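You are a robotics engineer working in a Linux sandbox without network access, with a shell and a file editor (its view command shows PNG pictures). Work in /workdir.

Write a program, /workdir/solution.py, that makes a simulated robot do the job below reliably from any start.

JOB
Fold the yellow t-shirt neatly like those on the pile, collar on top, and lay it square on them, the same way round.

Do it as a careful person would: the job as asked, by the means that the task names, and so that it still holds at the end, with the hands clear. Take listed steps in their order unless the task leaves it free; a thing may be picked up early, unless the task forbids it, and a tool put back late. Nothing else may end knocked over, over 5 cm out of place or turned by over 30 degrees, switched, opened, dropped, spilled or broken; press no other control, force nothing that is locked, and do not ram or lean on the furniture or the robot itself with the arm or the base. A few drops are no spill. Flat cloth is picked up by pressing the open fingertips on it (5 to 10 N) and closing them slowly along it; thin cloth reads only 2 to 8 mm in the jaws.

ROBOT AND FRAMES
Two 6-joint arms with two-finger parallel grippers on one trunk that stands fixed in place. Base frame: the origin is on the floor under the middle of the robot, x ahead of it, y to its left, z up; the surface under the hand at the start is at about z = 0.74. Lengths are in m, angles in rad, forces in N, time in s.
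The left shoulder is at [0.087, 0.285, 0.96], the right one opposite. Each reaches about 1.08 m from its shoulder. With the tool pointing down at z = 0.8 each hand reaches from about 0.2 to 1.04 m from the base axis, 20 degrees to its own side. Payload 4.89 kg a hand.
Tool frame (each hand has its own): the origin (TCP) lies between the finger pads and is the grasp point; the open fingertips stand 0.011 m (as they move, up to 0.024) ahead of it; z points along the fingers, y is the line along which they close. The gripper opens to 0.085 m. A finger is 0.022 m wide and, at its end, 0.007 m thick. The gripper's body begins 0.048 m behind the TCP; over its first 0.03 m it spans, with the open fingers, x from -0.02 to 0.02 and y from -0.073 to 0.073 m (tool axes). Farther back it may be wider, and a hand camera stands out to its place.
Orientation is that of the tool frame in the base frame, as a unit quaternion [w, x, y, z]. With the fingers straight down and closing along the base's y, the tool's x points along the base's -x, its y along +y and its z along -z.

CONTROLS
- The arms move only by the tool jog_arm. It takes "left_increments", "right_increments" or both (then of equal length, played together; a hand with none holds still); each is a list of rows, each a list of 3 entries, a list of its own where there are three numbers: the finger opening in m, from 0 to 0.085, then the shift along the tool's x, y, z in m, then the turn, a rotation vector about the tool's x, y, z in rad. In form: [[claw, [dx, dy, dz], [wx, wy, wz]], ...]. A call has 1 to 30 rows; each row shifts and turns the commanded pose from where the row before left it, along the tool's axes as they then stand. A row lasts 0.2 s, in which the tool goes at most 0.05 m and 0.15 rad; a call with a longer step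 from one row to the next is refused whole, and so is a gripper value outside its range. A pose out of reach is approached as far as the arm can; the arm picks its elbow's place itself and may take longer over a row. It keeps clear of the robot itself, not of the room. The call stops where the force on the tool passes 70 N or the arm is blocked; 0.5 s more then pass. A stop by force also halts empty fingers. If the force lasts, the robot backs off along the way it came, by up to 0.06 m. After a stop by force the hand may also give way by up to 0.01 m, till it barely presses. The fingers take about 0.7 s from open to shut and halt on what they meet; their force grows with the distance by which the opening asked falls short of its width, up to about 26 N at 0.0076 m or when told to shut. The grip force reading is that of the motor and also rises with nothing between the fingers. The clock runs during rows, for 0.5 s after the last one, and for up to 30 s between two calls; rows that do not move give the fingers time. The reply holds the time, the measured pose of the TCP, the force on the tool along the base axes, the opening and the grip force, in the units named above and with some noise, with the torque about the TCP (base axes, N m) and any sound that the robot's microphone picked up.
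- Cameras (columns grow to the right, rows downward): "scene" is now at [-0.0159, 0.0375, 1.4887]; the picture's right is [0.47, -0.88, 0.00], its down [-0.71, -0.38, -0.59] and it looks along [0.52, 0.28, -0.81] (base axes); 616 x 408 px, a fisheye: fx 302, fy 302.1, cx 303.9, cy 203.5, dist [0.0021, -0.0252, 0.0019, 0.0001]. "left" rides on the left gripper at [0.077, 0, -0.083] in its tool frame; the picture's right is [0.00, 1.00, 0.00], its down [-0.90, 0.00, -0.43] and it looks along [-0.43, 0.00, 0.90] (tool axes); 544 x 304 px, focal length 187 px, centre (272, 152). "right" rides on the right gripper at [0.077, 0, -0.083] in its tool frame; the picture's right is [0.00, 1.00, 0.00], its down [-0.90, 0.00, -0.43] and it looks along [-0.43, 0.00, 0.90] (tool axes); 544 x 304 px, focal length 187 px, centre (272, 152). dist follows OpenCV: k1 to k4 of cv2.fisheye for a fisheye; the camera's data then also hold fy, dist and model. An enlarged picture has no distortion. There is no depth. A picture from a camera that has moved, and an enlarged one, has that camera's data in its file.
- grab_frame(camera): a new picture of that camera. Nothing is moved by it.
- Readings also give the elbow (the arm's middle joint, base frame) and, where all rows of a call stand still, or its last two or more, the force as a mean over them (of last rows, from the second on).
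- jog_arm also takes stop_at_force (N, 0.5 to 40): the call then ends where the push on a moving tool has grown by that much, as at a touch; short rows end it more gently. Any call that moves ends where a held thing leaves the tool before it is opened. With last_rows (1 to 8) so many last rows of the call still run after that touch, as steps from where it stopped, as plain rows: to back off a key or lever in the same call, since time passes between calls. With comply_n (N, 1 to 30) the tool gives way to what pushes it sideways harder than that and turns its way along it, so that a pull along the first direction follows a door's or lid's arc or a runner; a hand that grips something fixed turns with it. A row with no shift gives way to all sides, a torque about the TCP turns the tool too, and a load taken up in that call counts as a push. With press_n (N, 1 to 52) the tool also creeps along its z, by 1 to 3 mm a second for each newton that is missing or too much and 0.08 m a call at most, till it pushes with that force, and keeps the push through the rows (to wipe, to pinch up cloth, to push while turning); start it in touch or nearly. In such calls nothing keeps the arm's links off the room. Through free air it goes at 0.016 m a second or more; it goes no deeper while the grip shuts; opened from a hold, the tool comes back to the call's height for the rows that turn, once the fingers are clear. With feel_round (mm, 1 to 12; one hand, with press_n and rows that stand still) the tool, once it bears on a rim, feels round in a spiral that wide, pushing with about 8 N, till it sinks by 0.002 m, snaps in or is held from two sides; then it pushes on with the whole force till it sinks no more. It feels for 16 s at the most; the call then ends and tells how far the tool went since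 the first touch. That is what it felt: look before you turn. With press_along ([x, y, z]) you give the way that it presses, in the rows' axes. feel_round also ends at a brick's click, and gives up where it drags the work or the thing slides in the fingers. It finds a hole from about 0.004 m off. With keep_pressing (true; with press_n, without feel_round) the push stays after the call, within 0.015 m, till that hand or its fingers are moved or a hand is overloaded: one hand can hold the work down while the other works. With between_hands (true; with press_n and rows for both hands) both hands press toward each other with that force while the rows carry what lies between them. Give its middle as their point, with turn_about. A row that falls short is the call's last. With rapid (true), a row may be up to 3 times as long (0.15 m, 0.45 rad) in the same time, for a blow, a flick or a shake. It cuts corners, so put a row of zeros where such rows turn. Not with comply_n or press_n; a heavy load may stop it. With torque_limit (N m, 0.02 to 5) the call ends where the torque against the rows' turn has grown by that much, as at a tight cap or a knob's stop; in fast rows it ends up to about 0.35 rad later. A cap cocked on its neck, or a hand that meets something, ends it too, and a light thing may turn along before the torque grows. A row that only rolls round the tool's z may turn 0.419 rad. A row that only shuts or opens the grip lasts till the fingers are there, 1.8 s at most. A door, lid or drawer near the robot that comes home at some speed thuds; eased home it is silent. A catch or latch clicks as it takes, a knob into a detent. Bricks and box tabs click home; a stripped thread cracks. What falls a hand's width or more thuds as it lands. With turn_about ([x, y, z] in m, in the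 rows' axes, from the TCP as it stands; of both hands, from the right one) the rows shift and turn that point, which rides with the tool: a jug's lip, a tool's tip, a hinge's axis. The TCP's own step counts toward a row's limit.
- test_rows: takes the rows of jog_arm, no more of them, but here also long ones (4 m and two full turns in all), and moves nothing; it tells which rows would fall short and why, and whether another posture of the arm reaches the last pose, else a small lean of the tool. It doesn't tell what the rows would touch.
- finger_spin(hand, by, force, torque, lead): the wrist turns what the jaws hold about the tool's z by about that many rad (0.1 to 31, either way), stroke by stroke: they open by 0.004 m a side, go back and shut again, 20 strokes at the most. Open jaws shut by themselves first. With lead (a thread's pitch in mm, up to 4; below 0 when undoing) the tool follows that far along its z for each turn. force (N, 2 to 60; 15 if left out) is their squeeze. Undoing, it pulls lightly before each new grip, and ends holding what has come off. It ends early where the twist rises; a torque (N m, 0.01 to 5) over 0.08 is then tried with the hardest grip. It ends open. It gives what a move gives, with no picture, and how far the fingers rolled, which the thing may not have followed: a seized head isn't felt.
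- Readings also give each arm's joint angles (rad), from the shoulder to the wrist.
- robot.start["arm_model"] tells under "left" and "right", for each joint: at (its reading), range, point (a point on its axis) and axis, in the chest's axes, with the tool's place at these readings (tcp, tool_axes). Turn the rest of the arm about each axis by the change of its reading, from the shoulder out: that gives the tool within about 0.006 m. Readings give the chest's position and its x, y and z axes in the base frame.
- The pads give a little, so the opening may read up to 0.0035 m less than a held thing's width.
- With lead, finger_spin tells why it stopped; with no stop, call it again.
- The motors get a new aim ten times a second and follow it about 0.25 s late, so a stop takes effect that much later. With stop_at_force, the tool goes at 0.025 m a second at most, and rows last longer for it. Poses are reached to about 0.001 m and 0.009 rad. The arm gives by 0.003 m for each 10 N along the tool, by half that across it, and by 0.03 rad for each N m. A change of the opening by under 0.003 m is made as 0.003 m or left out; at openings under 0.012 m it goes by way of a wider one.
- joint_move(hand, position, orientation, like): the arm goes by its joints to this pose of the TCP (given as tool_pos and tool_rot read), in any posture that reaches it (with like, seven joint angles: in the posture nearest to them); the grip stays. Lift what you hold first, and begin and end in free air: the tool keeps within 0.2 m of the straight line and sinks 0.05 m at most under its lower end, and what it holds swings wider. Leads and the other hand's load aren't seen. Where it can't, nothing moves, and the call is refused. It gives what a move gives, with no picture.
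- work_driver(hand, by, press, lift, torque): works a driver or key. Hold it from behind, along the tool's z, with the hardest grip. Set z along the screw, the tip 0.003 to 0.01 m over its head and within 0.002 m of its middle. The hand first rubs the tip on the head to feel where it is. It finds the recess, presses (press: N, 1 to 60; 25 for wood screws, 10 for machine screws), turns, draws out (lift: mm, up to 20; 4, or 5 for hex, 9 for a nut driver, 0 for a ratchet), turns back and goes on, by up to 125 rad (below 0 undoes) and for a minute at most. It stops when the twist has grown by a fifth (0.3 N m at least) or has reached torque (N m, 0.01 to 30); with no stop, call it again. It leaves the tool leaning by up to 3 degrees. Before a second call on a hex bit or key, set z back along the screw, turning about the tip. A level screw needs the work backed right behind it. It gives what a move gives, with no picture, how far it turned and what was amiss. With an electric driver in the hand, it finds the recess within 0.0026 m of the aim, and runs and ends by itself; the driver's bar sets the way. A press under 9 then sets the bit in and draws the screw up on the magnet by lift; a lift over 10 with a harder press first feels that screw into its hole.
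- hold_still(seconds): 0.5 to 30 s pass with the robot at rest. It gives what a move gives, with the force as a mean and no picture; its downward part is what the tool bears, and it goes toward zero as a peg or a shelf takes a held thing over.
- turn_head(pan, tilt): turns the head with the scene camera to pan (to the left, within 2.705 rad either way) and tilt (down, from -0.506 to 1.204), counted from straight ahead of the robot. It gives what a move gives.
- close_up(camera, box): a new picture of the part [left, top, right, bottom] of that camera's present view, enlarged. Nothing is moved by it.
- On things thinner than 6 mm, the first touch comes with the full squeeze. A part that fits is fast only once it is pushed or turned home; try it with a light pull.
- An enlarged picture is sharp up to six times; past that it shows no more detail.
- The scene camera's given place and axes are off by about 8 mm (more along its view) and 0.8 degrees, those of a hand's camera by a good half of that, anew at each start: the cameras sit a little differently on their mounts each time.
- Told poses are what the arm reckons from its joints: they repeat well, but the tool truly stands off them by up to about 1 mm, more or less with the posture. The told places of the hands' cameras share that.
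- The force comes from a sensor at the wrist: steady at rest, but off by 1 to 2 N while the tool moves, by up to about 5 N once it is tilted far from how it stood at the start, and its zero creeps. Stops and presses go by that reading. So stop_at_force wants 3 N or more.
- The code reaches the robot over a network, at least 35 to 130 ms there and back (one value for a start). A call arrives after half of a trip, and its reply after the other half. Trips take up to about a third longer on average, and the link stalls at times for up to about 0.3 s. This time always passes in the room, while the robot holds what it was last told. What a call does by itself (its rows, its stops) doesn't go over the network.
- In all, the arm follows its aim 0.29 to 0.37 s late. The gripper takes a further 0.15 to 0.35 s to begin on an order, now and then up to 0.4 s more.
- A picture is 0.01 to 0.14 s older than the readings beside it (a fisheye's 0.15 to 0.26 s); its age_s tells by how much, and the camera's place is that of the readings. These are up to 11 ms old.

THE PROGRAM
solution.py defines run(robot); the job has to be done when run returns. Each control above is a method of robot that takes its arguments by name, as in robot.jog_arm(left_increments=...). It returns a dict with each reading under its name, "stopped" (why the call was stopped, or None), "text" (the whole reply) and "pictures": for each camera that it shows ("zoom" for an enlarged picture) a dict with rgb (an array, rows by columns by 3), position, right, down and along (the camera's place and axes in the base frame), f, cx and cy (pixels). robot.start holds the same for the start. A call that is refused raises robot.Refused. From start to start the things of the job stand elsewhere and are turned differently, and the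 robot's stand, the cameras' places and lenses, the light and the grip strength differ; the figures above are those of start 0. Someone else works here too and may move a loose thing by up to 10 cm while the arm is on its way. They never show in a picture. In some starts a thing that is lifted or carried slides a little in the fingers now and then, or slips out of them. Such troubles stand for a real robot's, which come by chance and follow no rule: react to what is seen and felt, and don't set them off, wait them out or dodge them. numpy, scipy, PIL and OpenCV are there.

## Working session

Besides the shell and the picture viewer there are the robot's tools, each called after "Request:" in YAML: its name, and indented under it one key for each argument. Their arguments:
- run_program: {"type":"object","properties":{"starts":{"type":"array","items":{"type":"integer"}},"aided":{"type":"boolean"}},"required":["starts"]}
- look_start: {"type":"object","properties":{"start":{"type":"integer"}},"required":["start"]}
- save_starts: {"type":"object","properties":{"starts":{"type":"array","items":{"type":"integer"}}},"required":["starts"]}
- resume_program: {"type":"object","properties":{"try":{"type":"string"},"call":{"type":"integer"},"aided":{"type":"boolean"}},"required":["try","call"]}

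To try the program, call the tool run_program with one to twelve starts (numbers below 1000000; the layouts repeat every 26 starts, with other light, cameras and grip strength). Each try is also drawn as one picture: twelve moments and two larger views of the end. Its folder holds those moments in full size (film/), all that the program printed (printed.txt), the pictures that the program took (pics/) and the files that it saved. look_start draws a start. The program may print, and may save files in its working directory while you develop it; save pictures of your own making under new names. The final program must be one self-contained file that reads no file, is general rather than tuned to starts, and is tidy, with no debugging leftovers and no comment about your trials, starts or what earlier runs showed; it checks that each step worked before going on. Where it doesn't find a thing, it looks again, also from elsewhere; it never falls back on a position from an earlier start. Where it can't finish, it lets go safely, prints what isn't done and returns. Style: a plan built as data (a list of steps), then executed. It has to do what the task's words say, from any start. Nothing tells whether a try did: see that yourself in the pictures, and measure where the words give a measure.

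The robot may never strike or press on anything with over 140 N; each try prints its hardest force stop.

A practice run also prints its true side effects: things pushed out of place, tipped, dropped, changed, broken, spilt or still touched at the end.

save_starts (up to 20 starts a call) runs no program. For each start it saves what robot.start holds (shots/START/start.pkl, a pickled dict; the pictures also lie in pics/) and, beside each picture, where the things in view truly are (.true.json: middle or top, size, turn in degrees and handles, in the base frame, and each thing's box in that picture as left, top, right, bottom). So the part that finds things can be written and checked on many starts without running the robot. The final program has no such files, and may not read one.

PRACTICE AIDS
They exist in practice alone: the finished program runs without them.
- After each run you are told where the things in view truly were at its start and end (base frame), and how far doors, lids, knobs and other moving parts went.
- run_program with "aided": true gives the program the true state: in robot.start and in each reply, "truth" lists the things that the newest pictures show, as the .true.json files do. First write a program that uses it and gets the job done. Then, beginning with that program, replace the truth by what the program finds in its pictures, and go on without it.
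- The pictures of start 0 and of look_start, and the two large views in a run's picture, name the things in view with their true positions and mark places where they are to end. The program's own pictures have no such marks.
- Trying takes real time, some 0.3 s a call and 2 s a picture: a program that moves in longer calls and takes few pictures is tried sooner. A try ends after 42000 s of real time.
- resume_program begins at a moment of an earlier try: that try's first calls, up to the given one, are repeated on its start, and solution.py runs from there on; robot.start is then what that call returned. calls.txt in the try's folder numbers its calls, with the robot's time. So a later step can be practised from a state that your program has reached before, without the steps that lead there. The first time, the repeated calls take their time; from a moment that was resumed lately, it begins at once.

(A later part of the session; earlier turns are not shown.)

```bash
cd /workdir && cat src/e_job.py
```

```text
# ---------------------------------------------------------------- the job

class Job:
    """The steps of the job, and what they have found out."""

    def __init__(self, robot):
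        self.robot, self.arms = robot, Arms(robot)
        self.room = self.work = self.pile = self.shirt = None
        self.frame = None  # of the shirt as it is being folded: from its near end toward its collar
        self.length = LENGTH
        self.mount = {hand: np.zeros(3) for hand in SIDE}
        self.doubted = False

    # looking

    def sight_cameras(self):
        """Find how each hand's camera sits on its mount, over another background if need be."""
        for hand, side in SIDE.items():
            for spot in ([0.5, 0.2 * side], [0.7, 0.1 * side], None):
                p, picture = self.arms.at[hand], self.robot.grab_frame(camera=hand)["pictures"][hand]
                axes = tool_axes(p)
                error = mount_error(picture, p[:3] - FINGERTIP * axes[:, 2], axes, self.arms.width[hand])
                if error is not None:
                    self.mount[hand] = error
                    break
                if spot:
                    self.arms.travel({hand: view_pose(hand, np.array(spot))})

    def hand_picture(self, hand, box):
        picture = self.robot.close_up(camera=hand, box=box)["pictures"]["zoom"]
        return {**picture, "position": picture["position"] + self.mount[hand] @ camera_axes(picture)}

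    def survey(self):
        """Find the table, the shirt and the pile with the head's camera."""
        self.arms.travel({hand: pose([0.62, 0.3 * side], 0.56, 0, (1.0, 0), 0.085) for hand, side in SIDE.items()})
        pictures = []
        for pan in (0.0, -0.7, 0.7):
            self.robot.turn_head(pan=pan, tilt=0.85)
            self.robot.hold_still(seconds=0.5)
            pictures.append(self.robot.grab_frame(camera="scene")["pictures"]["scene"])
            room = Room(pictures)
            if room.pile is None and self.pile:
                room.pile = self.pile.frame.origin
            if room.shirt is not None and room.pile is not None:
                self.room, self.work = room, room.work_place()
                return
        raise Trouble("the shirt or the pile is not to be seen on the table")

    def picture_of(self, spot, height=0.0):
        hand = "left" if spot[1] > 0 else "right"
        self.arms.travel({hand: view_pose(hand, np.asarray(spot), height)})
        return self.hand_picture(hand, [122, 0, 422, 168])

    def floor_at(self, place):
        """The height of what lies under the shirt at this place."""
        u, v = self.pile.frame.measure(place)
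        return self.pile.top if abs(u) < self.pile.length / 2 + 0.02 and abs(v) < self.pile.width / 2 + 0.02 else 0.0

    def see_shirt(self, spots, thickness):
        """Look down at the spots, and beyond them where the shirt goes on."""
        centre = np.mean(spots, 0)
        floor = self.floor_at(centre)
        pictures = [self.picture_of(spot, floor) for spot in spots]
        for _ in range(4):
            view = Map(pictures, centre, 0.48, floor + thickness)
            cloth = view.yellow & self.room.map.at(self.room.table, view.xy)
            mask = largest_patch(cloth)
            if view.area(mask) < 0.006:
                break
            cut = view.xy[mask & view.grown(~view.seen, 0.012)]
            if not len(cut):
                return Shirt(view, mask)
            pictures.append(self.picture_of(cut[len(cut) // 2], floor))
        return None

    def look(self, spots, thickness=0.004):
        """See the shirt where it should be, or else search the table for it."""
        self.shirt = self.see_shirt(spots, thickness) if spots else None
        if self.shirt is None:
            self.survey()
            self.shirt = self.see_shirt([self.room.shirt], thickness)
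        if self.shirt is None:
            raise Trouble("the shirt is not in full view")
        return self.shirt

    def look_along(self, frame, thickness=0.004):
        return self.look([frame.place(0.09), frame.place(0.34)], thickness)

    def measure_pile(self):
        """Find the pile's place, size, height and collar end from close by."""
        if self.pile:
            try:
                near = self.pile.frame.origin
                self.pile = Pile([self.picture_of(near, self.pile.top)], near, self.pile.top)
            except Trouble:
                self.survey()
                self.pile = None
        if not self.pile:
            near = self.room.pile
            aside = near + 0.16 * unit([0, -near[1]])
            self.pile = Pile([self.picture_of(spot, 0.04) for spot in (aside, near)], near)
        frame = self.pile.frame
        away = frame.v * np.sign(frame.v @ (frame.origin - self.work))
        self.arms.wall = frame.origin + 0.22 * away, away

    # handling

    def check_unmoved(self, hand, place):
        """Make sure that the cloth under a hovering hand still lies as it was seen."""
        view = Map([self.hand_picture(hand, [122, 50, 422, 218])], place, 0.04, self.floor_at(place) + 0.004)
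        known = view.yellow | view.blue
        changed = np.mean(view.yellow[known] != self.shirt.view.at(self.shirt.mask, view.xy)[known]) if known.any() else 0
        self.doubted = changed > 0.3 and not self.doubted
        if self.doubted:
            raise Missed("the shirt is not where it was seen")

    def choose(self, candidates):
        """The first of the candidates (tracks, hands) that the arms can follow, or else the nearest to that."""
        best, least = None, 0.015
        for tracks, hands in candidates:
            option, fault = self.arms.assign(tracks, hands) if tracks else (None, np.inf)
            if fault < least:
                best, least = option, fault
            if fault < 0.002:
                break
        return best

    def perform(self, option):
        """Follow the tracks (hand: poses), going on from the grip only if every hand has cloth in it."""
        if option is None:
            raise Trouble("the arms cannot do that there")
        arms = self.arms
        hand, poses = next(iter(option.items()))
        shut = next(index for index, p in enumerate(poses) if p[6] == 0)
        arms.travel({hand: poses[0] for hand, poses in option.items()})
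        self.check_unmoved(hand, poses[shut][:2])
        arms.move({hand: poses[1:shut + 1] for hand, poses in option.items()})
        if min(arms.width[hand] for hand in option) < 0.001:
            raise Missed("the fingers closed on nothing")
        arms.move({hand: poses[shut + 1:] for hand, poses in option.items()})

    def let_go(self):
        """Set down whatever is held, open both hands and raise them."""
        arms = self.arms
        for stage in ("lower", "open", "rise"):
            tracks = {}
            for hand, p in arms.at.items():
                q, floor = p.copy(), TABLE_Z + (self.floor_at(p[:2]) if self.pile else 0)
                if stage == "lower" and p[6] == 0 and arms.width[hand] > 0.001:
                    q[2] = min(p[2], floor + 0.09)
                elif stage == "open":
                    q[6] = max(p[6], 0.03)
                elif stage == "rise":
                    q[2] = max(p[2], floor + 0.18)
                if np.any(q != p):
                    tracks[hand] = [q]
            try:
                if tracks:
                    arms.move(tracks)
            except (Trouble, self.robot.Refused) as trouble:
                print(f"While letting go: {trouble}.")

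    # spreading

    def drag_by_flap(self, attempt, let_go_at):
        """Draw the shirt out by one of its flaps, another way at each attempt; tell where it now lies."""
        flaps = self.shirt.flaps()[:4]
        twist, which = DRAGS[attempt % len(DRAGS)]
        if let_go_at is not None:
            flaps.sort(key=lambda flap: np.linalg.norm(flap[0] - let_go_at), reverse=which == "trailing")
        line = Frame(self.work + [0.13, -0.22], [0, 1])
        turns = [wrap(bearing(line.u) - bearing(outward) + twist) for _, outward in flaps]
        self.perform(self.choose((drag_out(tip, outward, self.floor_at(tip), line, turn, height), None)
                                 for (tip, outward), least_turn in zip(flaps, turns) for height in (0.48, 0.43)
                                 for turn in (least_turn, least_turn - 2 * np.pi * np.sign(least_turn))))
        return line

    def lay_by_top(self, collar, runs):
        """Lay the shirt face down, as nearly away from the robot as the arms can; tell where it now lies."""
        middle = self.work + [LENGTH / 2, 0]
        for heading in (0, 0.5, -0.5, 1.0, -1.0, 1.5, -1.5, 1.9, -1.9):
            target = Frame(middle - LENGTH / 2 * along(heading), along(heading))
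            spreads = (0.2, 0.35) if min(runs.values()) < 0.03 else (0, 0.2)
            option = self.choose((lay_out(self.shirt, collar, runs, target, spread), None) for spread in spreads)
            if option:
                self.perform(option)
                return target
        return None

    def in_work_place(self, spread):
        return abs(bearing(spread.frame.u)) < 0.3 and np.linalg.norm(spread.frame.origin - self.work) < 0.08

    def spread_out(self):
        """Draw the shirt out until it lies flat and face down, its collar away from the robot."""
        spots = None if self.shirt else [self.room.shirt]
        drags = neck_lays = wide_lays = 0
        let_go_at = None
        for _ in range(ROUNDS):
            collar = self.look(spots).collar()
            spread = Spread(self.shirt, collar) if collar else None
            runs = None
            if spread and spread.hanging_free:
                sleeves_out = {side: reach > HALF_WIDTH + 0.025 for side, reach in spread.sleeve.items()}
                if (not collar.face_up and self.in_work_place(spread) and spread.flaw() < 1 + 0.1 * wide_lays
                        and (all(sleeves_out.values()) or wide_lays >= 2)):
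                    self.frame, self.length = spread.frame, spread.length
                    return
                runs = {side: 0.15 if out else 0.08 for side, out in sleeves_out.items()}
                wide_lays += 1
            elif collar and neck_lays < 2:
                runs = dict.fromkeys((1, -1), 0.008 + 0.015 * neck_lays)
                neck_lays += 1
            try:
                lies = self.lay_by_top(collar, runs) if runs else None
                if lies:
                    spots, let_go_at = [lies.place(0.09), lies.place(0.34)], None
                else:
                    drags, neck_lays = drags + 1, 0
                    lies = self.drag_by_flap(drags - 1, let_go_at)
                    spots, let_go_at = [lies.place(0.22)], lies.place(0.45)
            except Trouble as trouble:
                print(f"While spreading the shirt: {trouble}.")
                self.let_go()
                spots, let_go_at = None, None
        raise Trouble("the shirt would not lie flat")

    # folding

    def check_flat(self):
        """Look again at the spread shirt."""
        collar = self.look_along(self.frame).collar()
        spread = Spread(self.shirt, collar) if collar else None
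        if not spread or collar.face_up or spread.flaw() > 1.6 or not self.in_work_place(spread):
            raise Trouble("the shirt does not lie flat")
        self.frame, self.length = spread.frame, spread.length

    def fold_in(self, side, stations):
        """Fold one side over the back, holding its edge at these stations along the shirt."""
        frame, half = self.frame, self.pile.width / 2
        edges = self.shirt.extent(frame, side, stations)
        tracks = [fold_over(frame.place(u, side * edge), -side * frame.v, edge - half) for u, edge in zip(stations, edges)]
        self.perform(self.choose([(tracks, None)]))

    def fold_side(self, side):
        self.fold_in(side, [0.03, self.length - 0.095])

    def check_side(self, side):
        """See that the folded side is straight, tuck in what sticks out, and set the frame by it."""
        half = self.pile.width / 2
        stations = np.arange(0.015, self.length - 0.03, 0.01)
        for tucks in range(3):
            shirt, frame = self.look_along(self.frame, 0.007), self.frame
            slope, offset = shirt.side_edge(frame, side, stations)
            if abs(slope) > 0.12 or abs(side * (offset + slope * self.length / 2) - half) > 0.025:
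                raise Trouble("the side is not folded where it should be")
            excess = shirt.extent(frame, side, stations) - side * (offset + slope * stations)
            if excess.min() < -0.022:
                raise Trouble("the folded side is crooked")
            if excess.max() < 0.014:
                if side == 1:
                    self.frame = Frame(frame.place(0, offset - half + 0.003), frame.u + slope * frame.v)
                return
            if tucks < 2:
                self.fold_in(side, [stations[np.argmax(excess)]])
        raise Trouble("something sticks out of the folded side")

    def check_strip(self):
        """Set the frame on the middle line of the strip that both side folds have left."""
        stations = np.arange(0.04, self.length - 0.05, 0.01)
        (slope, left), (other_slope, right) = (self.shirt.side_edge(self.frame, side, stations) for side in (1, -1))
        width = left - right + (slope - other_slope) * self.length / 2
        axis = Frame(self.frame.place(0, (left + right) / 2), self.frame.u + (slope + other_slope) / 2 * self.frame.v)
        across = Frame(axis.origin, axis.v)
        hem = -np.median(self.shirt.extent(across, 1, [-0.06, -0.05, 0.05, 0.06]))
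        self.frame, self.length = Frame(axis.place(hem), axis.u), axis.measure(self.shirt.cells)[0].max() - hem
        if abs(width - self.pile.width) > 0.022 or abs(slope - other_slope) > 0.1 or abs(self.length - LENGTH) > 0.035:
            raise Trouble("the folded sides leave no even strip")

    def fold_hem(self):
        travel = self.length - 0.056
        self.perform(self.choose((fold_hem_up(self.frame, travel, spread), None) for spread in (0.15, 0.25, 0.35)))
        self.frame = Frame(self.frame.place(self.length / 2), self.frame.u)

    def check_pack(self):
        """See that the shirt is now a rectangle of the pile's size, and set the frame on the middle of its fold."""
        pack = Pack(self.look([self.frame.place(self.pile.length / 2)], 0.014), self.frame.u)
        if pack.flaw(self.pile) > 1:
            raise Trouble("the folded shirt is not square and of the pile's size")
        self.frame, self.length = Frame(pack.frame.place(-pack.length / 2), pack.frame.u), pack.length

    # stacking

    def lay_on_pile(self):
        goal = Frame(self.pile.frame.place(-self.length / 2), self.pile.frame.u)
        turn = wrap(bearing(goal.u) - bearing(-self.frame.u))
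        hand = "left" if goal.origin[1] > 0 else "right"
        self.perform(self.choose((turn_onto_pile(hand, self.frame, 0.0, goal, self.pile.top, way), [hand])
                                 for way in (turn, turn - 2 * np.pi * np.sign(turn))))

    def check_stack(self):
        pile = self.pile
        pack = Pack(self.look([pile.frame.origin], 0.016), pile.frame.u)
        print("Offset", pile.frame.measure(pack.frame.origin), pack.frame.u @ pile.frame.v, pack.length, pack.width, pack.flaw(pile))

    def clear_hands(self):
        self.arms.travel({})


ROUNDS, SETBACKS = 14, 4
# For each drag by one flap: the twist given to the hanging shirt, and which end of the last drag is taken.
DRAGS = [(0.3, "leading"), (2.6, "leading"), (0.3, "trailing"), (1.5, "leading"), (0.3, "trailing"), (-1.5, "leading")]

Step = namedtuple("Step", "name action arguments", defaults=[()])
SPREAD = Step("spread the shirt flat and face down", Job.spread_out)
PLAN = [
    Step("sight the hands' cameras", Job.sight_cameras),
    Step("find the table, the shirt and the pile", Job.survey),
    Step("measure the pile", Job.measure_pile),
    SPREAD,
    Step("check that it lies flat", Job.check_flat),
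    Step("fold the left side in", Job.fold_side, (1,)),
    Step("check the left fold", Job.check_side, (1,)),
    Step("fold the right side in", Job.fold_side, (-1,)),
    Step("check the right fold", Job.check_side, (-1,)),
    Step("check the strip", Job.check_strip),
    Step("fold the hem up to the collar", Job.fold_hem),
    Step("look at the pile again", Job.measure_pile),
    Step("check the folded shirt", Job.check_pack),
    Step("turn it over onto the pile", Job.lay_on_pile),
    Step("check that it lies square on the pile", Job.check_stack),
    Step("take the hands clear", Job.clear_hands),
]


def run(robot):
    job, index, setbacks = Job(robot), 0, 0
    while index < len(PLAN):
        step = PLAN[index]
        try:
            step.action(job, *step.arguments)
            index += 1
        except (Trouble, robot.Refused) as trouble:
            print(f"Could not {step.name}: {trouble}.")
            job.let_go()
            setbacks += 1
            if setbacks > SETBACKS:
                print("Not done: " + "; ".join(step.name for step in PLAN[index:]) + ".")
                return
            index = index - 1 if isinstance(trouble, Missed) else 0 if job.pile is None else PLAN.index(SPREAD)
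    print("Done: the folded shirt lies on the pile.")
```

```bash
cd /workdir && cat dev/tail.py dev/lib.py dev/mine.py dev/pairs.py dev/draw.py && ls runs
```

```text
# ================================================================ development only
import glob, json, os, pickle, re, sys, time, traceback
np.set_printoptions(precision=3, suppress=True, linewidth=200)
exec(open('/workdir/dev/draw.py').read())
T0 = time.time()
def log(*a):
    with open('log.txt', 'a') as f: print(f'[{time.time()-T0:5.0f}]', *a, file=f)
def START(): return int(re.search(r'start(\d+)', os.getcwd()).group(1))
_print = print
def print(*a, **k):
    _print(*a, **k)
    if 'file' not in k: log('PRINT', *a)
class Spy:
    def __init__(s, r): s.r = r; s.start = r.start; s.Refused = r.Refused; s.tee = None; s.truth = {}; s.n = 0; s.see(r.start)
    def see(s, rep):
        for t in rep.get('truth') or []:
            s.truth[t['name']] = t
            if 'yellow' in t['name']: s.tee = t
    def __getattr__(s, n):
        f = getattr(s.r, n)
        def g(**k):
            rep = f(**k); s.see(rep); s.n += 1
            if n in ('jog_arm', 'hold_still'):
                log(f"  #{s.n} t={rep.get('time_s')}", *[f"{h[0]}:{np.array(rep.get(h+'_tool_pos'))} F{rep.get(h+'_wrist_force')} w{rep.get(h+'_grip_width')}" for h in SIDE], rep['stopped'] or '')
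            return rep
        return g
NS = [0]; NOW = ['']
def save(name, im):
    NS[0] += 1; cv2.imwrite(f'v{NS[0]:02d}_{name}.png', np.ascontiguousarray(getattr(im, 'im', im)[..., ::-1]))
def shot(robot, name, P, half=0.22, cam='scene'):
    p = robot.grab_frame(camera=cam)['pictures'][cam]; u = project(p, np.array(P)); H, W = p['rgb'].shape[:2]
    k = half*p['f']/np.linalg.norm(np.array(P)-p['position'])
    box = [max(0, u[0]-k), max(0, u[1]-k), min(W, u[0]+k), min(H, u[1]+k)]
    if box[2]-box[0] < 10 or box[3]-box[1] < 10: save(name, p['rgb']); return p
    z = robot.close_up(camera=cam, box=[int(b) for b in box])['pictures']['zoom']; save(name, z['rgb']); return z
def wrap_method(cls, name, after=None, before=None):
    f = getattr(cls, name)
    def g(self, *a, **k):
        if before: before(self, *a, **k)
        r = f(self, *a, **k)
        if after:
            try: after(self, r, *a, **k)
            except Exception: log(traceback.format_exc())
        return r
    setattr(cls, name, g)
def after_look(job, shirt, *a, **k):
    with open(f'look{NS[0]+1:02d}_{NOW[0]}.pkl', 'wb') as f:
        pickle.dump(dict(pictures=shirt.view.pictures, middle=shirt.middle, args=a, tee=job.robot.tee, frame=job.frame and (job.frame.origin, job.frame.u), length=job.length,
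                         pile=job.pile and (job.pile.frame.origin, job.pile.frame.u, job.pile.length, job.pile.width, job.pile.top), work=job.work, n=job.robot.n), f)
    v = Map(shirt.view.pictures, shirt.middle, 0.32, shirt.view.height); d = Draw(v, 560).grid().text(f'call {job.robot.n}')
    if job.robot.tee:
        for j, p in enumerate(job.robot.tee['own_corners']): d.dot(p, r=1, t=j)
        d.dot(job.robot.tee['neck'], (0, 0, 255), 2)
    save(NOW[0], d); log('LOOK', NS[0], 'call', job.robot.n, 'area', round(shirt.area, 3), job.robot.tee)
def after_pile(job, *a):
    p = job.pile; v = Map(p.pictures[-1:], p.frame.origin, 0.2, p.top - 0.008)
    d = Draw(v, 560).grid().line(p.frame.place(np.array([1, 1, -1, -1])*p.length/2, np.array([1, -1, -1, 1])*p.width/2), (0, 0, 0), True).line([p.frame.origin, p.frame.place(0.04)], (0, 0, 0))
    with open(f'pile{NS[0]+1:02d}.pkl', 'wb') as f: pickle.dump(dict(pictures=p.pictures, near=job.room.pile, work=job.work, shirt=job.room.shirt, truth=job.robot.truth), f)
    save('pile', d); log('PILE', p.frame.origin, p.frame.u, round(p.length, 3), round(p.width, 3), round(p.top, 3), np.array(p.scores), {k: t for k, t in job.robot.truth.items() if 'yellow' not in k})
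def show(x):
    return {k: (np.round(v, 3).item() if np.isscalar(v) else {s: round(float(q), 3) for s, q in v.items()} if isinstance(v, dict) else (v.origin, v.u) if isinstance(v, Frame) else '') for k, v in vars(x).items() if k not in ('shirt', 'ends')}
wrap_method(Job, 'see_shirt', lambda job, r, *a: r and after_look(job, r, *a))
wrap_method(Job, 'perform', before=lambda job, o: log('PERFORM', o and {h: p[1] for h, p in o.items()}))
wrap_method(Spread, '__init__', lambda s, r, *a: log('SPREAD', show(s), 'flaw', round(s.flaw(), 2)))
wrap_method(Pack, '__init__', lambda s, r, *a: log('PACK', show(s)))
wrap_method(Shirt, 'collar', lambda s, r: log('COLLAR', r and show(r)))
def traced(step):
    def action(job, *a):
        NOW[0] = step.action.__name__; log('STEP', step.name, 'call', job.robot.n)
        r = step.action(job, *a)
        if step.action.__name__ == 'measure_pile': after_pile(job)
        return r
    return step._replace(action=action)
_i = PLAN.index(SPREAD); PLAN = [traced(s) for s in PLAN]; SPREAD = PLAN[_i]
_run = run
def main(robot): _run(robot)
def run(robot):
    try: main(Spy(robot))
    except Exception:
        log(traceback.format_exc()); print('EXC', traceback.format_exc().splitlines()[-1])
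"""offline helpers: src/ plus loading and drawing"""
import sys,glob,json,os
sys.path.insert(0,'/workdir/dev')
for _f in sorted(glob.glob('/workdir/src/[a-y]_*.py')): exec(compile(open(_f).read(),_f,'exec'))
from geo import load
np.set_printoptions(precision=3,suppress=True,linewidth=170)
class Draw:
    def __init__(s,view,size=500,rgb=None):
        s.v=view; s.n=size; a=(view.rgb if rgb is None else rgb).clip(0,255).astype(np.uint8)
        s.k=size/len(a); s.im=np.ascontiguousarray(cv2.resize(a.transpose(1,0,2)[::-1,::-1],(size,size),interpolation=cv2.INTER_CUBIC))
    def px(s,p):
        q=((np.asarray(p)[...,:2]-s.v.corner)/s.v.cell+0.5)*s.k
        return np.round(np.stack([s.n-q[...,1],s.n-q[...,0]],-1)-0.5).astype(np.int32)
    def dot(s,p,c=(255,0,0),r=3,t=None):
        cv2.circle(s.im,tuple(map(int,s.px(p))),r,c,-1)
        if t is not None: cv2.putText(s.im,str(t),tuple(map(int,s.px(p)+4)),0,0.45,c,1)
        return s
    def line(s,ps,c=(255,0,0),closed=False): cv2.polylines(s.im,[s.px(np.array(ps))],closed,c,1); return s
    def mask(s,m,c=(255,0,0)):
        for k in cv2.findContours(m.astype(np.uint8),cv2.RETR_LIST,cv2.CHAIN_APPROX_NONE)[0]: s.line(s.v.corner+s.v.cell*k[:,0],c,True)
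        return s
    def text(s,t,row=1):
        for c,w in(((0,0,0),3),((255,255,255),1)): cv2.putText(s.im,str(t),(4,16*row+14),0,0.45,c,w)
        return s
    def grid(s,step=0.1):
        for k in range(-15,20):
            c,r=s.px([k*step,k*step])
            if 0<=r<s.n: s.im[r,::5]=0; cv2.putText(s.im,f'{k*step:.2f}',(0,int(r)-2),0,0.33,(0,0,0),1)
            if 0<=c<s.n: s.im[::5,c]=0; cv2.putText(s.im,f'{k*step:.2f}',(int(c)+2,s.n-3),0,0.33,(0,0,0),1)
        return s
def sheet(ims,cols,name='/workdir/dev/v.png'):
    ims=[getattr(i,'im',i) for i in ims]; ims+= [np.zeros_like(ims[0])]*(-len(ims)%cols)
    cv2.imwrite(name,np.vstack([np.hstack(ims[i:i+cols]) for i in range(0,len(ims),cols)])[...,::-1])
"""annotated thumbnails of every look of a run: mine.py run [first last] ; cached in dev/cache"""
exec(open('/workdir/dev/lib.py').read())
import pickle,re
from numpy import array
def looks(run):
    out={}; cur=None
    for l in open(run+'/log.txt'):
        m=re.match(r'\[ *\d+\] LOOK (\d+)',l)
        if m: cur=int(m.group(1)); out[cur]={'file':glob.glob(f'{run}/look{cur:02d}_*.pkl')[0],'act':None,'note':''}
        elif cur and 'PERFORM' in l and out[cur]['act'] is None: out[cur]['act']=eval(re.sub(r'\s+',' ',l.split('PERFORM')[1]))
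        elif cur and 'PRINT' in l: out[cur]['note']+=l.split(':')[-1].strip()[:28]
    return out
def shirt_of(D,half=0.4):
    v=Map(D['pictures'],D['middle'],half,D['args'][1]); cloth=v.yellow
    if True:
        top=largest_patch(v.grown(v.grown(v.blue,0.2),-0.2)); cloth=cloth&v.grown(top|~v.seen,0.02)
    return Shirt(v,largest_patch(cloth))
if __name__=='__main__':
    run=sys.argv[1]; a,b=(int(x) for x in sys.argv[2:4]) if len(sys.argv)>3 else (0,999); ims=[]
    for k,L in looks(run).items():
        if not a<=k<=b: continue
        D=pickle.load(open(L['file'],'rb')); s=shirt_of(D); C=s.collar()
        d=Draw(Map(D['pictures'],D['middle'],0.28),236); t=D['tee']
        if t: d.dot(t['neck'],(0,0,255),2); [d.dot(p,(0,128,0) if j<2 else (255,0,255),2) for j,p in enumerate(t['own_corners'])]
        d.text(f"{k} {t and t['lies_open']}",0)
        if C:
            S=Spread(s,C); d.line([s.outline[C.ends[1]],s.outline[C.ends[-1]]],(255,0,0)); d.text(f"{'up' if C.face_up else 'dn'} {'free %.1f'%S.flaw() if S.hanging_free else ''}",1)
        for h,p in (L['act'] or {}).items(): d.dot(p[:2],(255,0,0),3)
        if L['note']: d.text(L['note'],13)
        ims.append(d)
    sheet(ims,8)
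__name__='x'; exec(open('/workdir/dev/mine.py').read())
def thumb(L,label,size=200,act=True):
    D=pickle.load(open(L['file'],'rb')); d=Draw(Map(D['pictures'],D['middle'],0.27),size); t=D['tee']
    if t: d.dot(t['neck'],(0,0,255),2); [d.dot(p,(0,128,0) if j<2 else (255,0,255),2) for j,p in enumerate(t['own_corners'])]
    d.text(f"{label} {t and t['lies_open']}",0)
    if act:
        for h,p in (L['act'] or {}).items(): d.dot(p[:2],(255,0,0),2)
    if L['note'] and act: d.text(L['note'],10)
    return d
if len(sys.argv)>1:
  kind=sys.argv[1]; ims=[]
  for run in sorted(glob.glob('runs/020_*')):
    LL=looks(run); s=run.split('start')[1]
    for k,L in LL.items():
        if kind=='first' and k in(2,3): ims.append(thumb(L,f'{s}/{k}',300))
        if kind in('neck','wide') and 'spread_out' in L['file'] and L['act'] and len(L['act'])==2 and k+1 in LL and 'closed' not in L['note']:
            a,b=L['act'].values(); w=np.linalg.norm(a[:2]-b[:2])
            if (w<0.155)==(kind=='neck'): ims+=[thumb(L,f'{s}/{k}',190),thumb(LL[k+1],f'{s}/{k+1}',190,False)]
  print(len(ims)); o=int(sys.argv[2]) if len(sys.argv)>2 else 0
  sheet(ims[o:o+70],6 if kind=='first' else 10)
class Draw:
    def __init__(s,view,size=500,rgb=None):
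        s.v=view; s.n=size; a=(view.rgb if rgb is None else rgb).clip(0,255).astype(np.uint8)
        s.k=size/len(a); s.im=np.ascontiguousarray(cv2.resize(a.transpose(1,0,2)[::-1,::-1],(size,size),interpolation=cv2.INTER_CUBIC))
    def px(s,p):
        q=((np.asarray(p)[...,:2]-s.v.corner)/s.v.cell+0.5)*s.k
        return np.round(np.stack([s.n-q[...,1],s.n-q[...,0]],-1)-0.5).astype(np.int32)
    def dot(s,p,c=(255,0,0),r=3,t=None):
        cv2.circle(s.im,tuple(map(int,s.px(p))),r,c,-1)
        if t is not None: cv2.putText(s.im,str(t),tuple(map(int,s.px(p)+4)),0,0.45,c,1)
        return s
    def line(s,ps,c=(255,0,0),closed=False): cv2.polylines(s.im,[s.px(np.array(ps))],closed,c,1); return s
    def mask(s,m,c=(255,0,0)):
        for k in cv2.findContours(m.astype(np.uint8),cv2.RETR_LIST,cv2.CHAIN_APPROX_NONE)[0]: s.line(s.v.corner+s.v.cell*k[:,0],c,True)
        return s
    def text(s,t,row=1):
        for c,w in(((0,0,0),3),((255,255,255),1)): cv2.putText(s.im,str(t),(4,16*row+14),0,0.45,c,w)
        return s
    def grid(s,step=0.1):
        for k in range(-15,20):
            c,r=s.px([k*step,k*step])
            if 0<=r<s.n: s.im[r,::5]=0; cv2.putText(s.im,f'{k*step:.2f}',(0,int(r)-2),0,0.33,(0,0,0),1)
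            if 0<=c<s.n: s.im[::5,c]=0; cv2.putText(s.im,f'{k*step:.2f}',(int(c)+2,s.n-3),0,0.33,(0,0,0),1)
        return s
def sheet(ims,cols,name='/workdir/dev/v.png'):
    ims=[getattr(i,'im',i) for i in ims]; ims+= [np.zeros_like(ims[0])]*(-len(ims)%cols)
    cv2.imwrite(name,np.vstack([np.hstack(ims[i:i+cols]) for i in range(0,len(ims),cols)])[...,::-1])
002_start1
004_start3
005_start13
005_start3
005_start6
006_start107
006_start133
006_start29
006_start3
006_start55
006_start81
007_start107
007_start133
007_start29
007_start3
007_start55
007_start81
008_start107
008_start133
008_start159
008_start185
008_start211
008_start237
008_start29
008_start3
008_start55
008_start81
009_start29
010_start29
011_start0
011_start1
011_start12
011_start14
011_start16
011_start19
011_start2
011_start21
011_start4
011_start5
011_start7
011_start8
012_start0
012_start10
012_start12
012_start14
012_start16
012_start19
012_start2
012_start21
012_start4
012_start5
012_start6
012_start8
013_start0
013_start10
013_start12
013_start14
013_start16
013_start19
013_start2
013_start21
013_start4
013_start5
013_start6
013_start8
014_start29
015_start29
016_start29
017_start0
017_start1
017_start10
017_start12
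017_start14
017_start16
017_start19
017_start2
017_start21
017_start3
017_start7
017_start8
018_start11
018_start13
018_start15
018_start17
018_start18
018_start20
018_start22
018_start23
018_start4
018_start5
018_start6
018_start9
019_start24
019_start25
020_start0
020_start10
020_start12
020_start14
020_start15
020_start19
020_start2
020_start21
020_start24
020_start3
020_start7
020_start8
```

```bash
cd /workdir && cat runs/009_start29/solution.py | tail -170; ls runs/009_start29 runs/020_start14 | head -60
```

```text
exec(open('/workdir/dev/x.py').read())
def fold_track(p,toward,reach,op,end_h=0.014,tilt=0.0,rise=0.7):
    """pinch at p, carry over a line `reach` away in direction toward"""
    y=jaw_yaw(toward)
    t=[pose(p,0.10,y,opening=op),pose(p,0.015,y,opening=op),pose(p,0.001,y,opening=op),pose(p,0.001,y)]
    for f in(0.2,0.4,0.6,0.8,1):
        t.append(pose(p+toward*reach*(1-np.cos(f*np.pi)),0.003+end_h*f+rise*reach*np.sin(f*np.pi),y,-toward*tilt*f))
    e=p+2*reach*toward
    t+=[pose(e,end_h+0.003,y,-toward*tilt,0.02),pose(e+0.025*toward,end_h+0.018,y,-toward*tilt,0.02),pose(e+0.025*toward,0.12,y,opening=0.02)]
    return t
def run(robot):
    robot=Spy(robot); arms=Arms(robot)
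    c=np.array([0.6,-0.02])
    O=top(robot,arms,'one',c)
    k=(O[:,0]>0.42)&(O[:,0]<0.77)&(O[:,1]>0.03); a=np.polyfit(O[k,0],O[k,1],1)
    u=unit([1,a[0]]); v=left_of(u); o=np.array([0.38,np.polyval(a,0.38)])-0.09*v
    U,W=(O-o)@u,(O-o)@v
    edge=lambda uu:np.max(-W[abs(U-uu)<0.006])
    F=0.088
    act(arms,[fold_track(o+uu*u-(edge(uu)-0.012)*v,v,edge(uu)-0.012-F,0.03) for uu in(0.03,0.335)])
    O=top(robot,arms,'two',c,z=0.75)
    U,W=(O-o)@u,(O-o)@v; L=U.max(); u0=np.median(U[(abs(W)<0.06)&(U<0.1)]); log('L',L,u0,W.min(),W.max())
    mid=(np.median(W[(W>0.05)&(U>0.3)&(U<0.38)])+np.median(W[(W<-0.05)&(U>0.3)&(U<0.38)]))/2
    tr=[]
    for s in(1,-1):
        l=mid+s*0.068; ua=np.max(U[abs(W-l)<0.006])-0.016; ue=u0+(L-ua)-0.003
        P=lambda a:o+a*u+l*v; y=jaw_yaw(u); r=(ua-ue)/2
        tr.append([pose(P(ua),0.1,y,opening=0.04),pose(P(ua),0.02,y,opening=0.04),pose(P(ua),0.002,y,opening=0.04),pose(P(ua),0.002,y),
          pose(P(ua-0.02),0.05,y),pose(P(ua-0.75*r),0.85*r,y),pose(P(ua-1.15*r),0.9*r,y,0.2*u),pose(P(ue+0.04),0.085,y,0.6*u),pose(P(ue),0.028,y,0.8*u),
          pose(P(ue),0.028,y,0.8*u,0.025),pose(P(ue-0.035),0.035,y,0.8*u,0.025),pose(P(ue-0.035),0.13,y,opening=0.025)])
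    act(arms,tr,[7],lambda j,opt:shot(robot,'halfway',[0.55,0,0.8]))
    O=top(robot,arms,'half',[0.52,-0.02],z=0.755,half=0.2)
    U,W=(O-o)@u,(O-o)@v
    K=o+u*np.median(U[(U>U.max()-0.03)&(W>0)&(W<0.06)])+v*np.median(W[(W>0.05)&(U>U.max()-0.1)&(U<U.max()-0.02)])
    d=unit(0.11*u+0.09*v); g=K-0.028*d; log('K',K,g)
    pc=np.array([0.545,-0.665]); pu=along(np.radians(1)); pv=left_of(pu)
    de=-unit(0.11*pu+0.09*pv); ge=pc-0.11*pu-0.09*pv-0.028*de
    ell=0.18
    A0,A1=g-ell*d,ge-ell*de
    s=np.linspace(0,1,200)[:,None]; B=[A0,A0+0.50*d,A1-0.42*de,A1]
    A=(1-s)**3*B[0]+3*s*(1-s)**2*B[1]+3*s*s*(1-s)*B[2]+s**3*B[3]
    Tn=np.gradient(A,axis=0); Tn/=np.linalg.norm(Tn,axis=1)[:,None]; G=A+ell*Tn
    hd=np.unwrap(np.arctan2(Tn[:,1],Tn[:,0])); S=np.r_[0,np.cumsum(np.linalg.norm(np.diff(G,axis=0),axis=1))]
    a=0.9; op=0.045; h=0.001+(op/2+0.007)*np.sin(a)-0.002*np.cos(a); y=hd[0]-np.pi/2
    t=[pose(g+0.05*d,0.12,y,-a*d,op),pose(g+0.05*d,h,y,-a*d,op),pose(g+0.025*d,h,y,-a*d,op),pose(g,h,y,-a*d,op),pose(g,h,y,-a*d)]
    cuts=[4,5]; marks=[0.45,0.27,0.15]
    for left in np.linspace(S[-1],0,int(S[-1]/0.04))[1:]:
        i=min(199,np.searchsorted(S,S[-1]-left))
        t.append(pose(G[i],np.interp(left,[0,0.06,0.30,0.40],[0.058,0.08,0.08,0.025]),hd[i]-np.pi/2,-a*Tn[i]))
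        if marks and left<marks[0]: marks.pop(0); cuts.append(len(t))
    cuts.append(len(t)); y=hd[-1]-np.pi/2
    t+=[pose(ge,0.062,y,-a*de,0.03),pose(ge+0.045*de,0.062,y,-a*de,0.03),pose(ge+0.045*de,0.16,y,opening=0.03)]
    log(np.array(t))
    def hook(j,opt):
        p=arms.at['right']
        if j==cuts[2]: robot.turn_head(pan=-0.45,tilt=0.8)
        save(f'drag{j}',robot.grab_frame(camera='right')['pictures']['right']['rgb'])
        if j>5: shot(robot,f'drag{j}s',p[:3]+0.1*np.append(unit(p[4:6]),0))
    act(arms,[t],cuts,hook,('right',))
    top(robot,arms,'pile',pc,'right',z=0.79,half=0.2)
runs/009_start29:
calls.txt
film
film.png
log.txt
pics
printed.txt
solution.py
v01_one.png
v02_two.png
v03_halfway.png
v04_half.png
v05_drag4.png
v06_drag5.png
v07_drag23.png
v08_drag23s.png
v09_drag27.png
v10_drag27s.png
v11_drag30.png
v12_drag30s.png
v13_drag33.png
v14_drag33s.png
v15_pile.png

runs/020_start14:
calls.txt
film
film.png
log.txt
look02_spread_out.pkl
look03_spread_out.pkl
look04_spread_out.pkl
look05_spread_out.pkl
look06_spread_out.pkl
look07_check_flat.pkl
look08_check_side.pkl
look09_check_side.pkl
look11_check_pack.pkl
look12_check_stack.pkl
pics
pile01.pkl
pile10.pkl
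printed.txt
solution.py
v01_pile.png
v02_spread_out.png
v03_spread_out.png
v04_spread_out.png
v05_spread_out.png
v06_spread_out.png
v07_check_flat.png
v08_check_side.png
v09_check_side.png
v10_pile.png
v11_check_pack.png
v12_check_stack.png
```

View /workdir/start0/pics/000_scene.png

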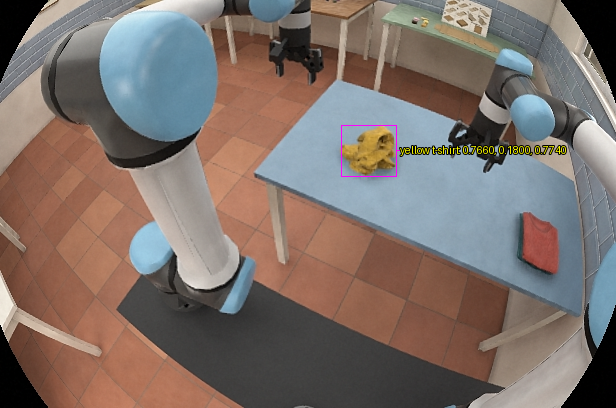

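```bash
cd /workdir && python3 dev/pairs.py first
```

```text
24
```

View /workdir/dev/v.png

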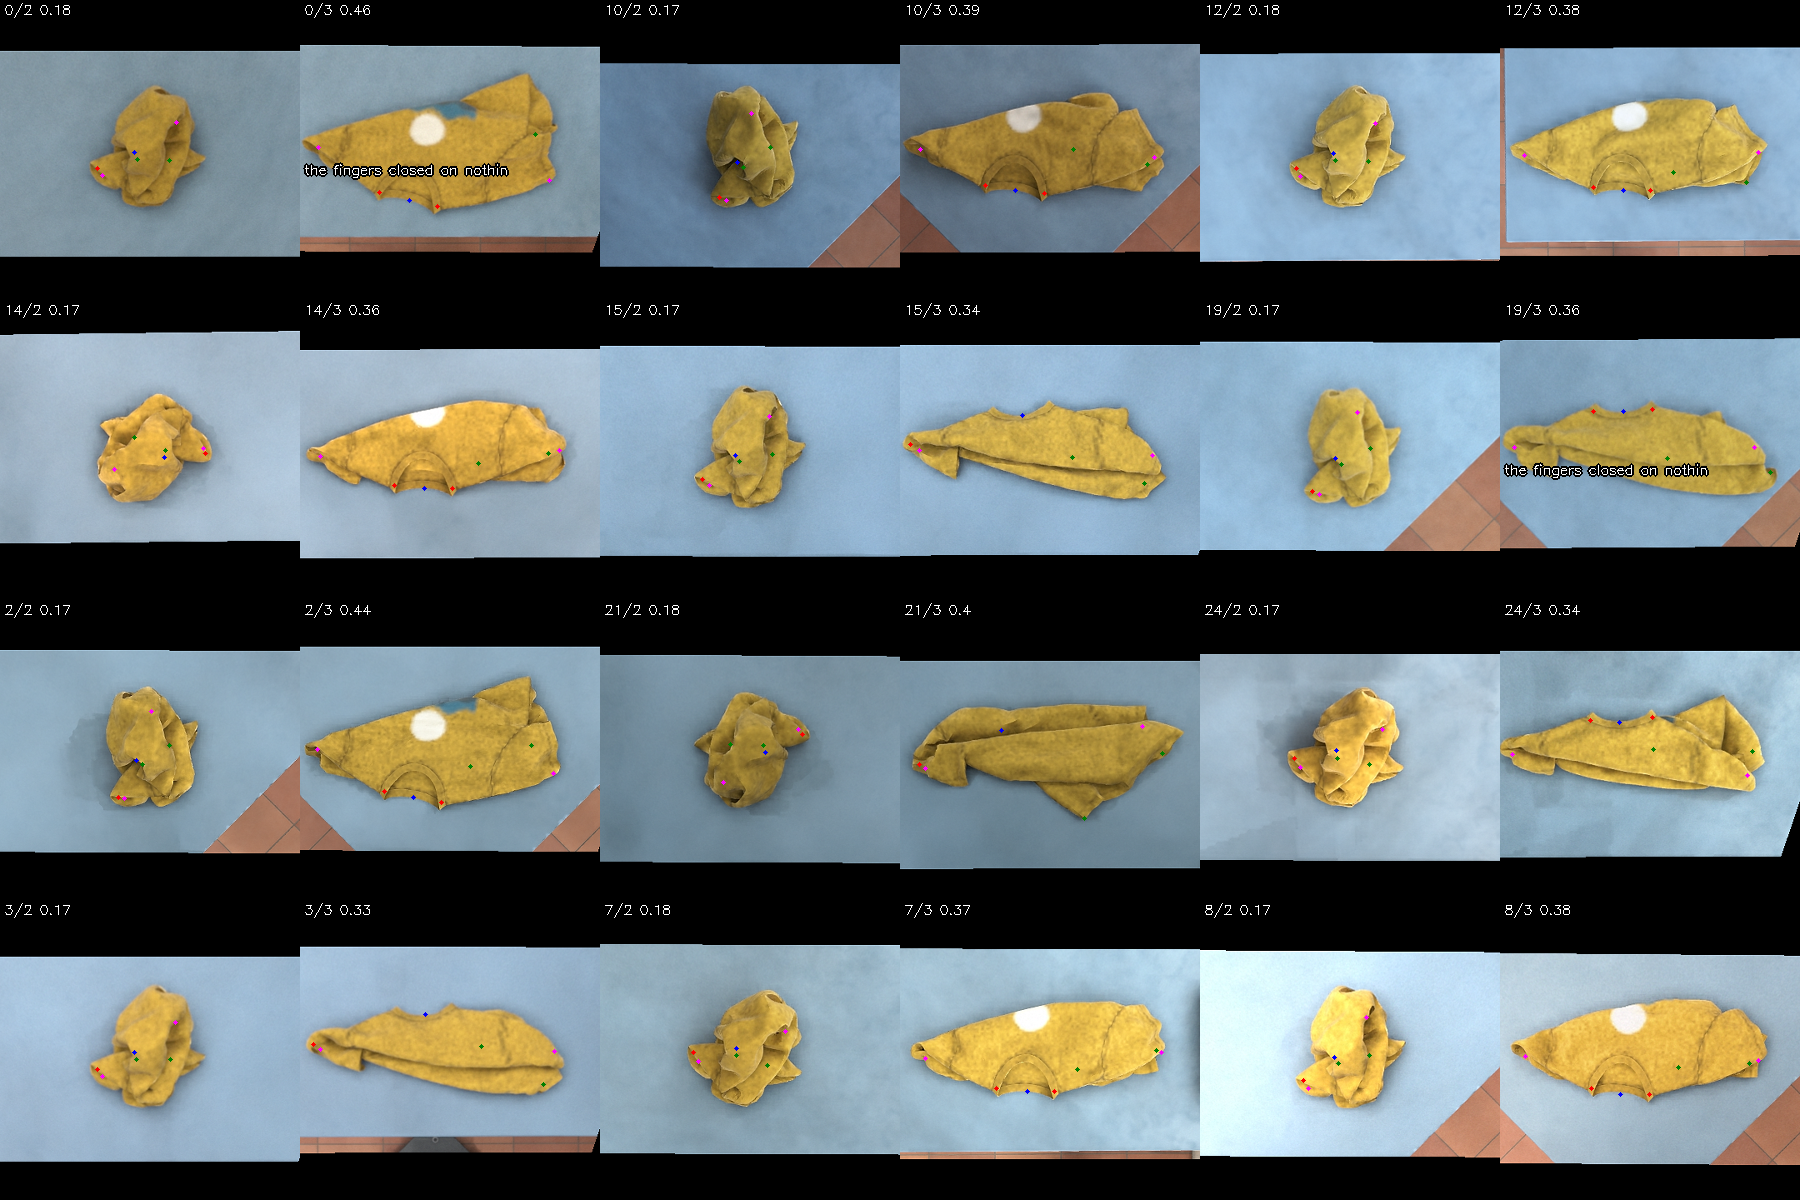

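```bash
cd /workdir && python3 dev/pairs.py neck
```

```text
146
```

View /workdir/dev/v.png

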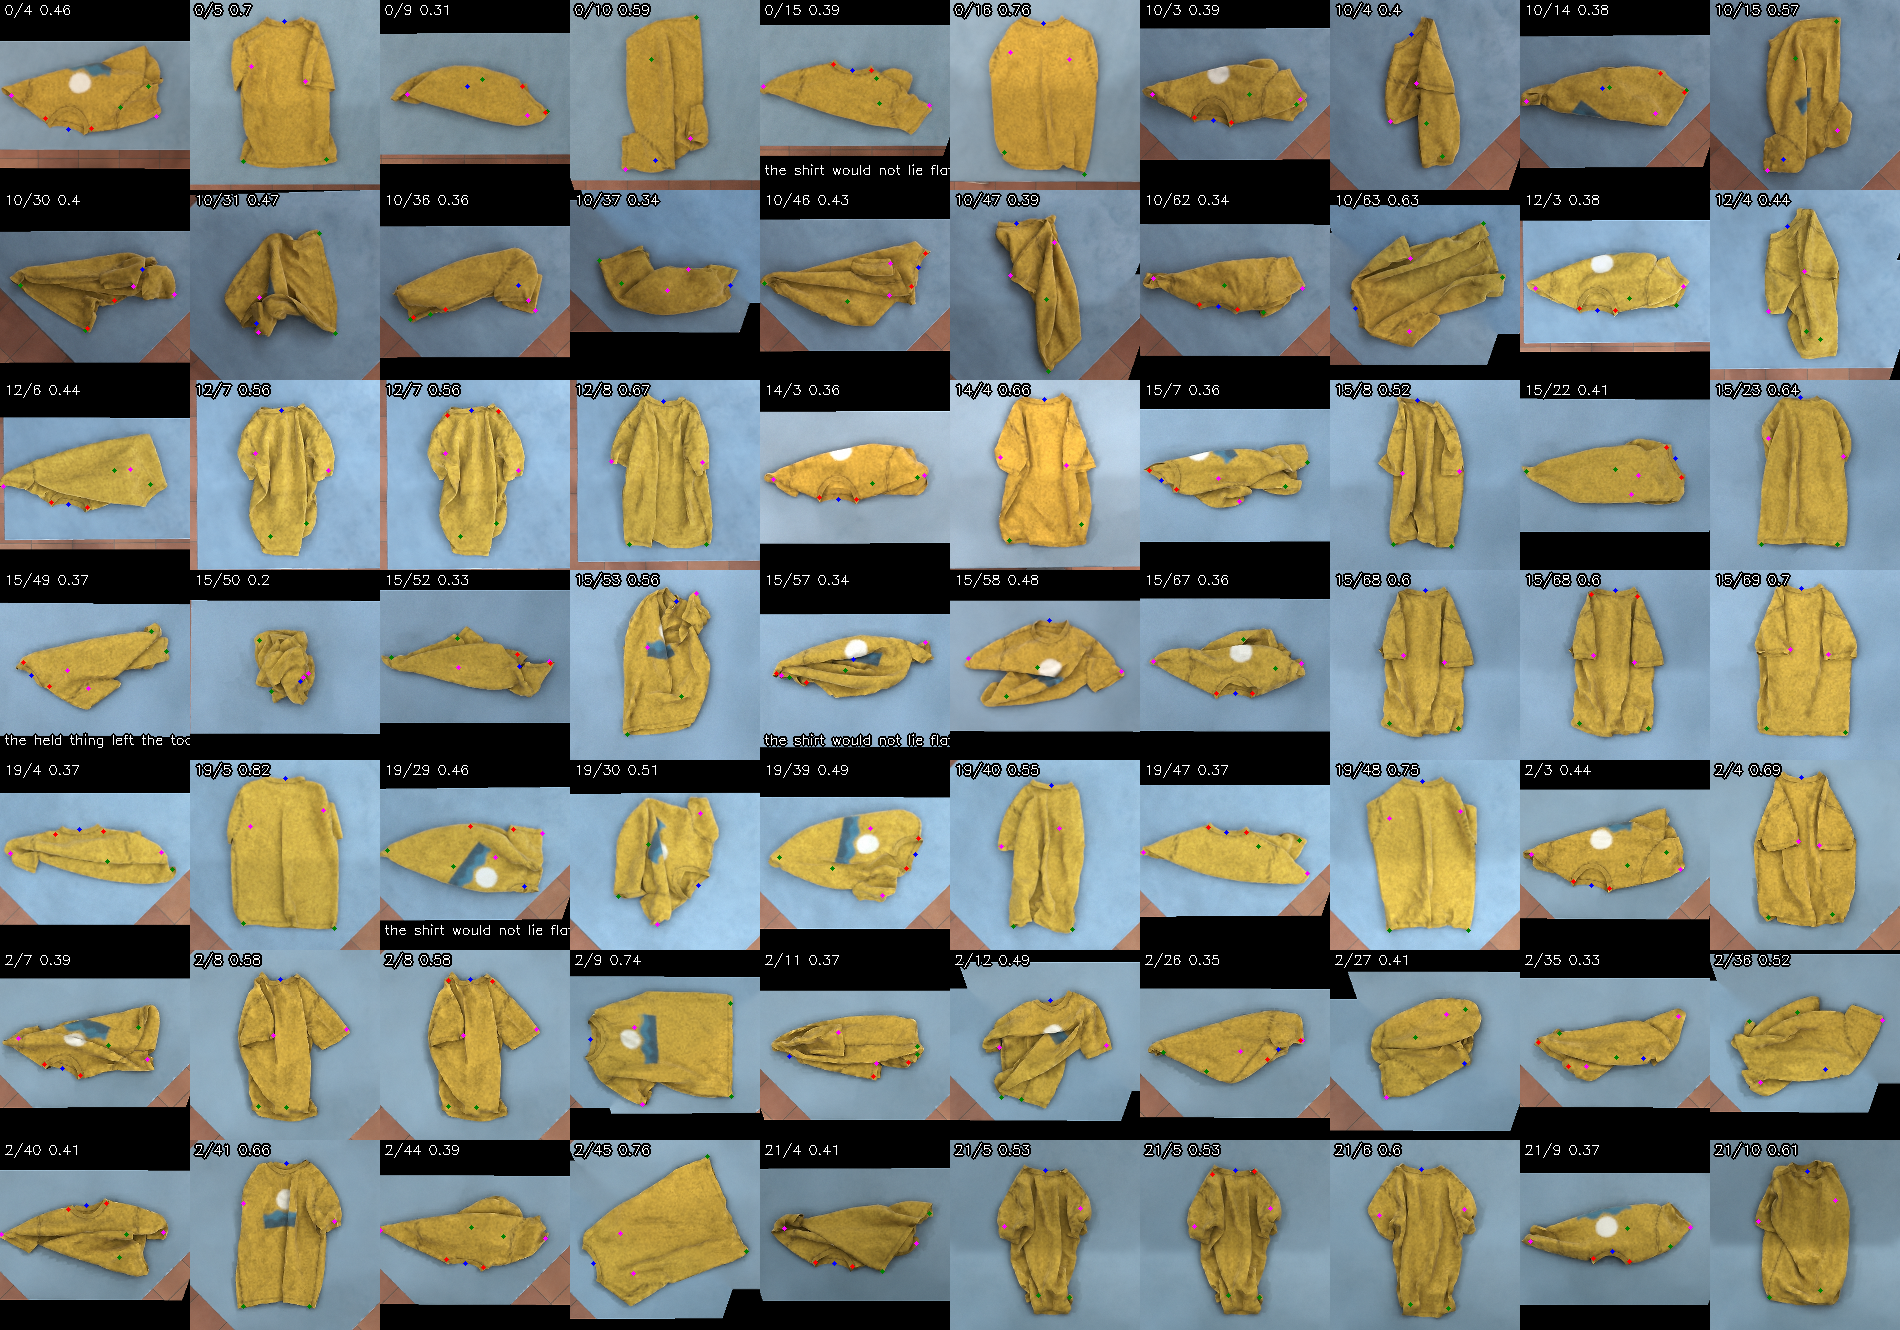

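```bash
cd /workdir && python3 dev/pairs.py wide
```

```text
62
```

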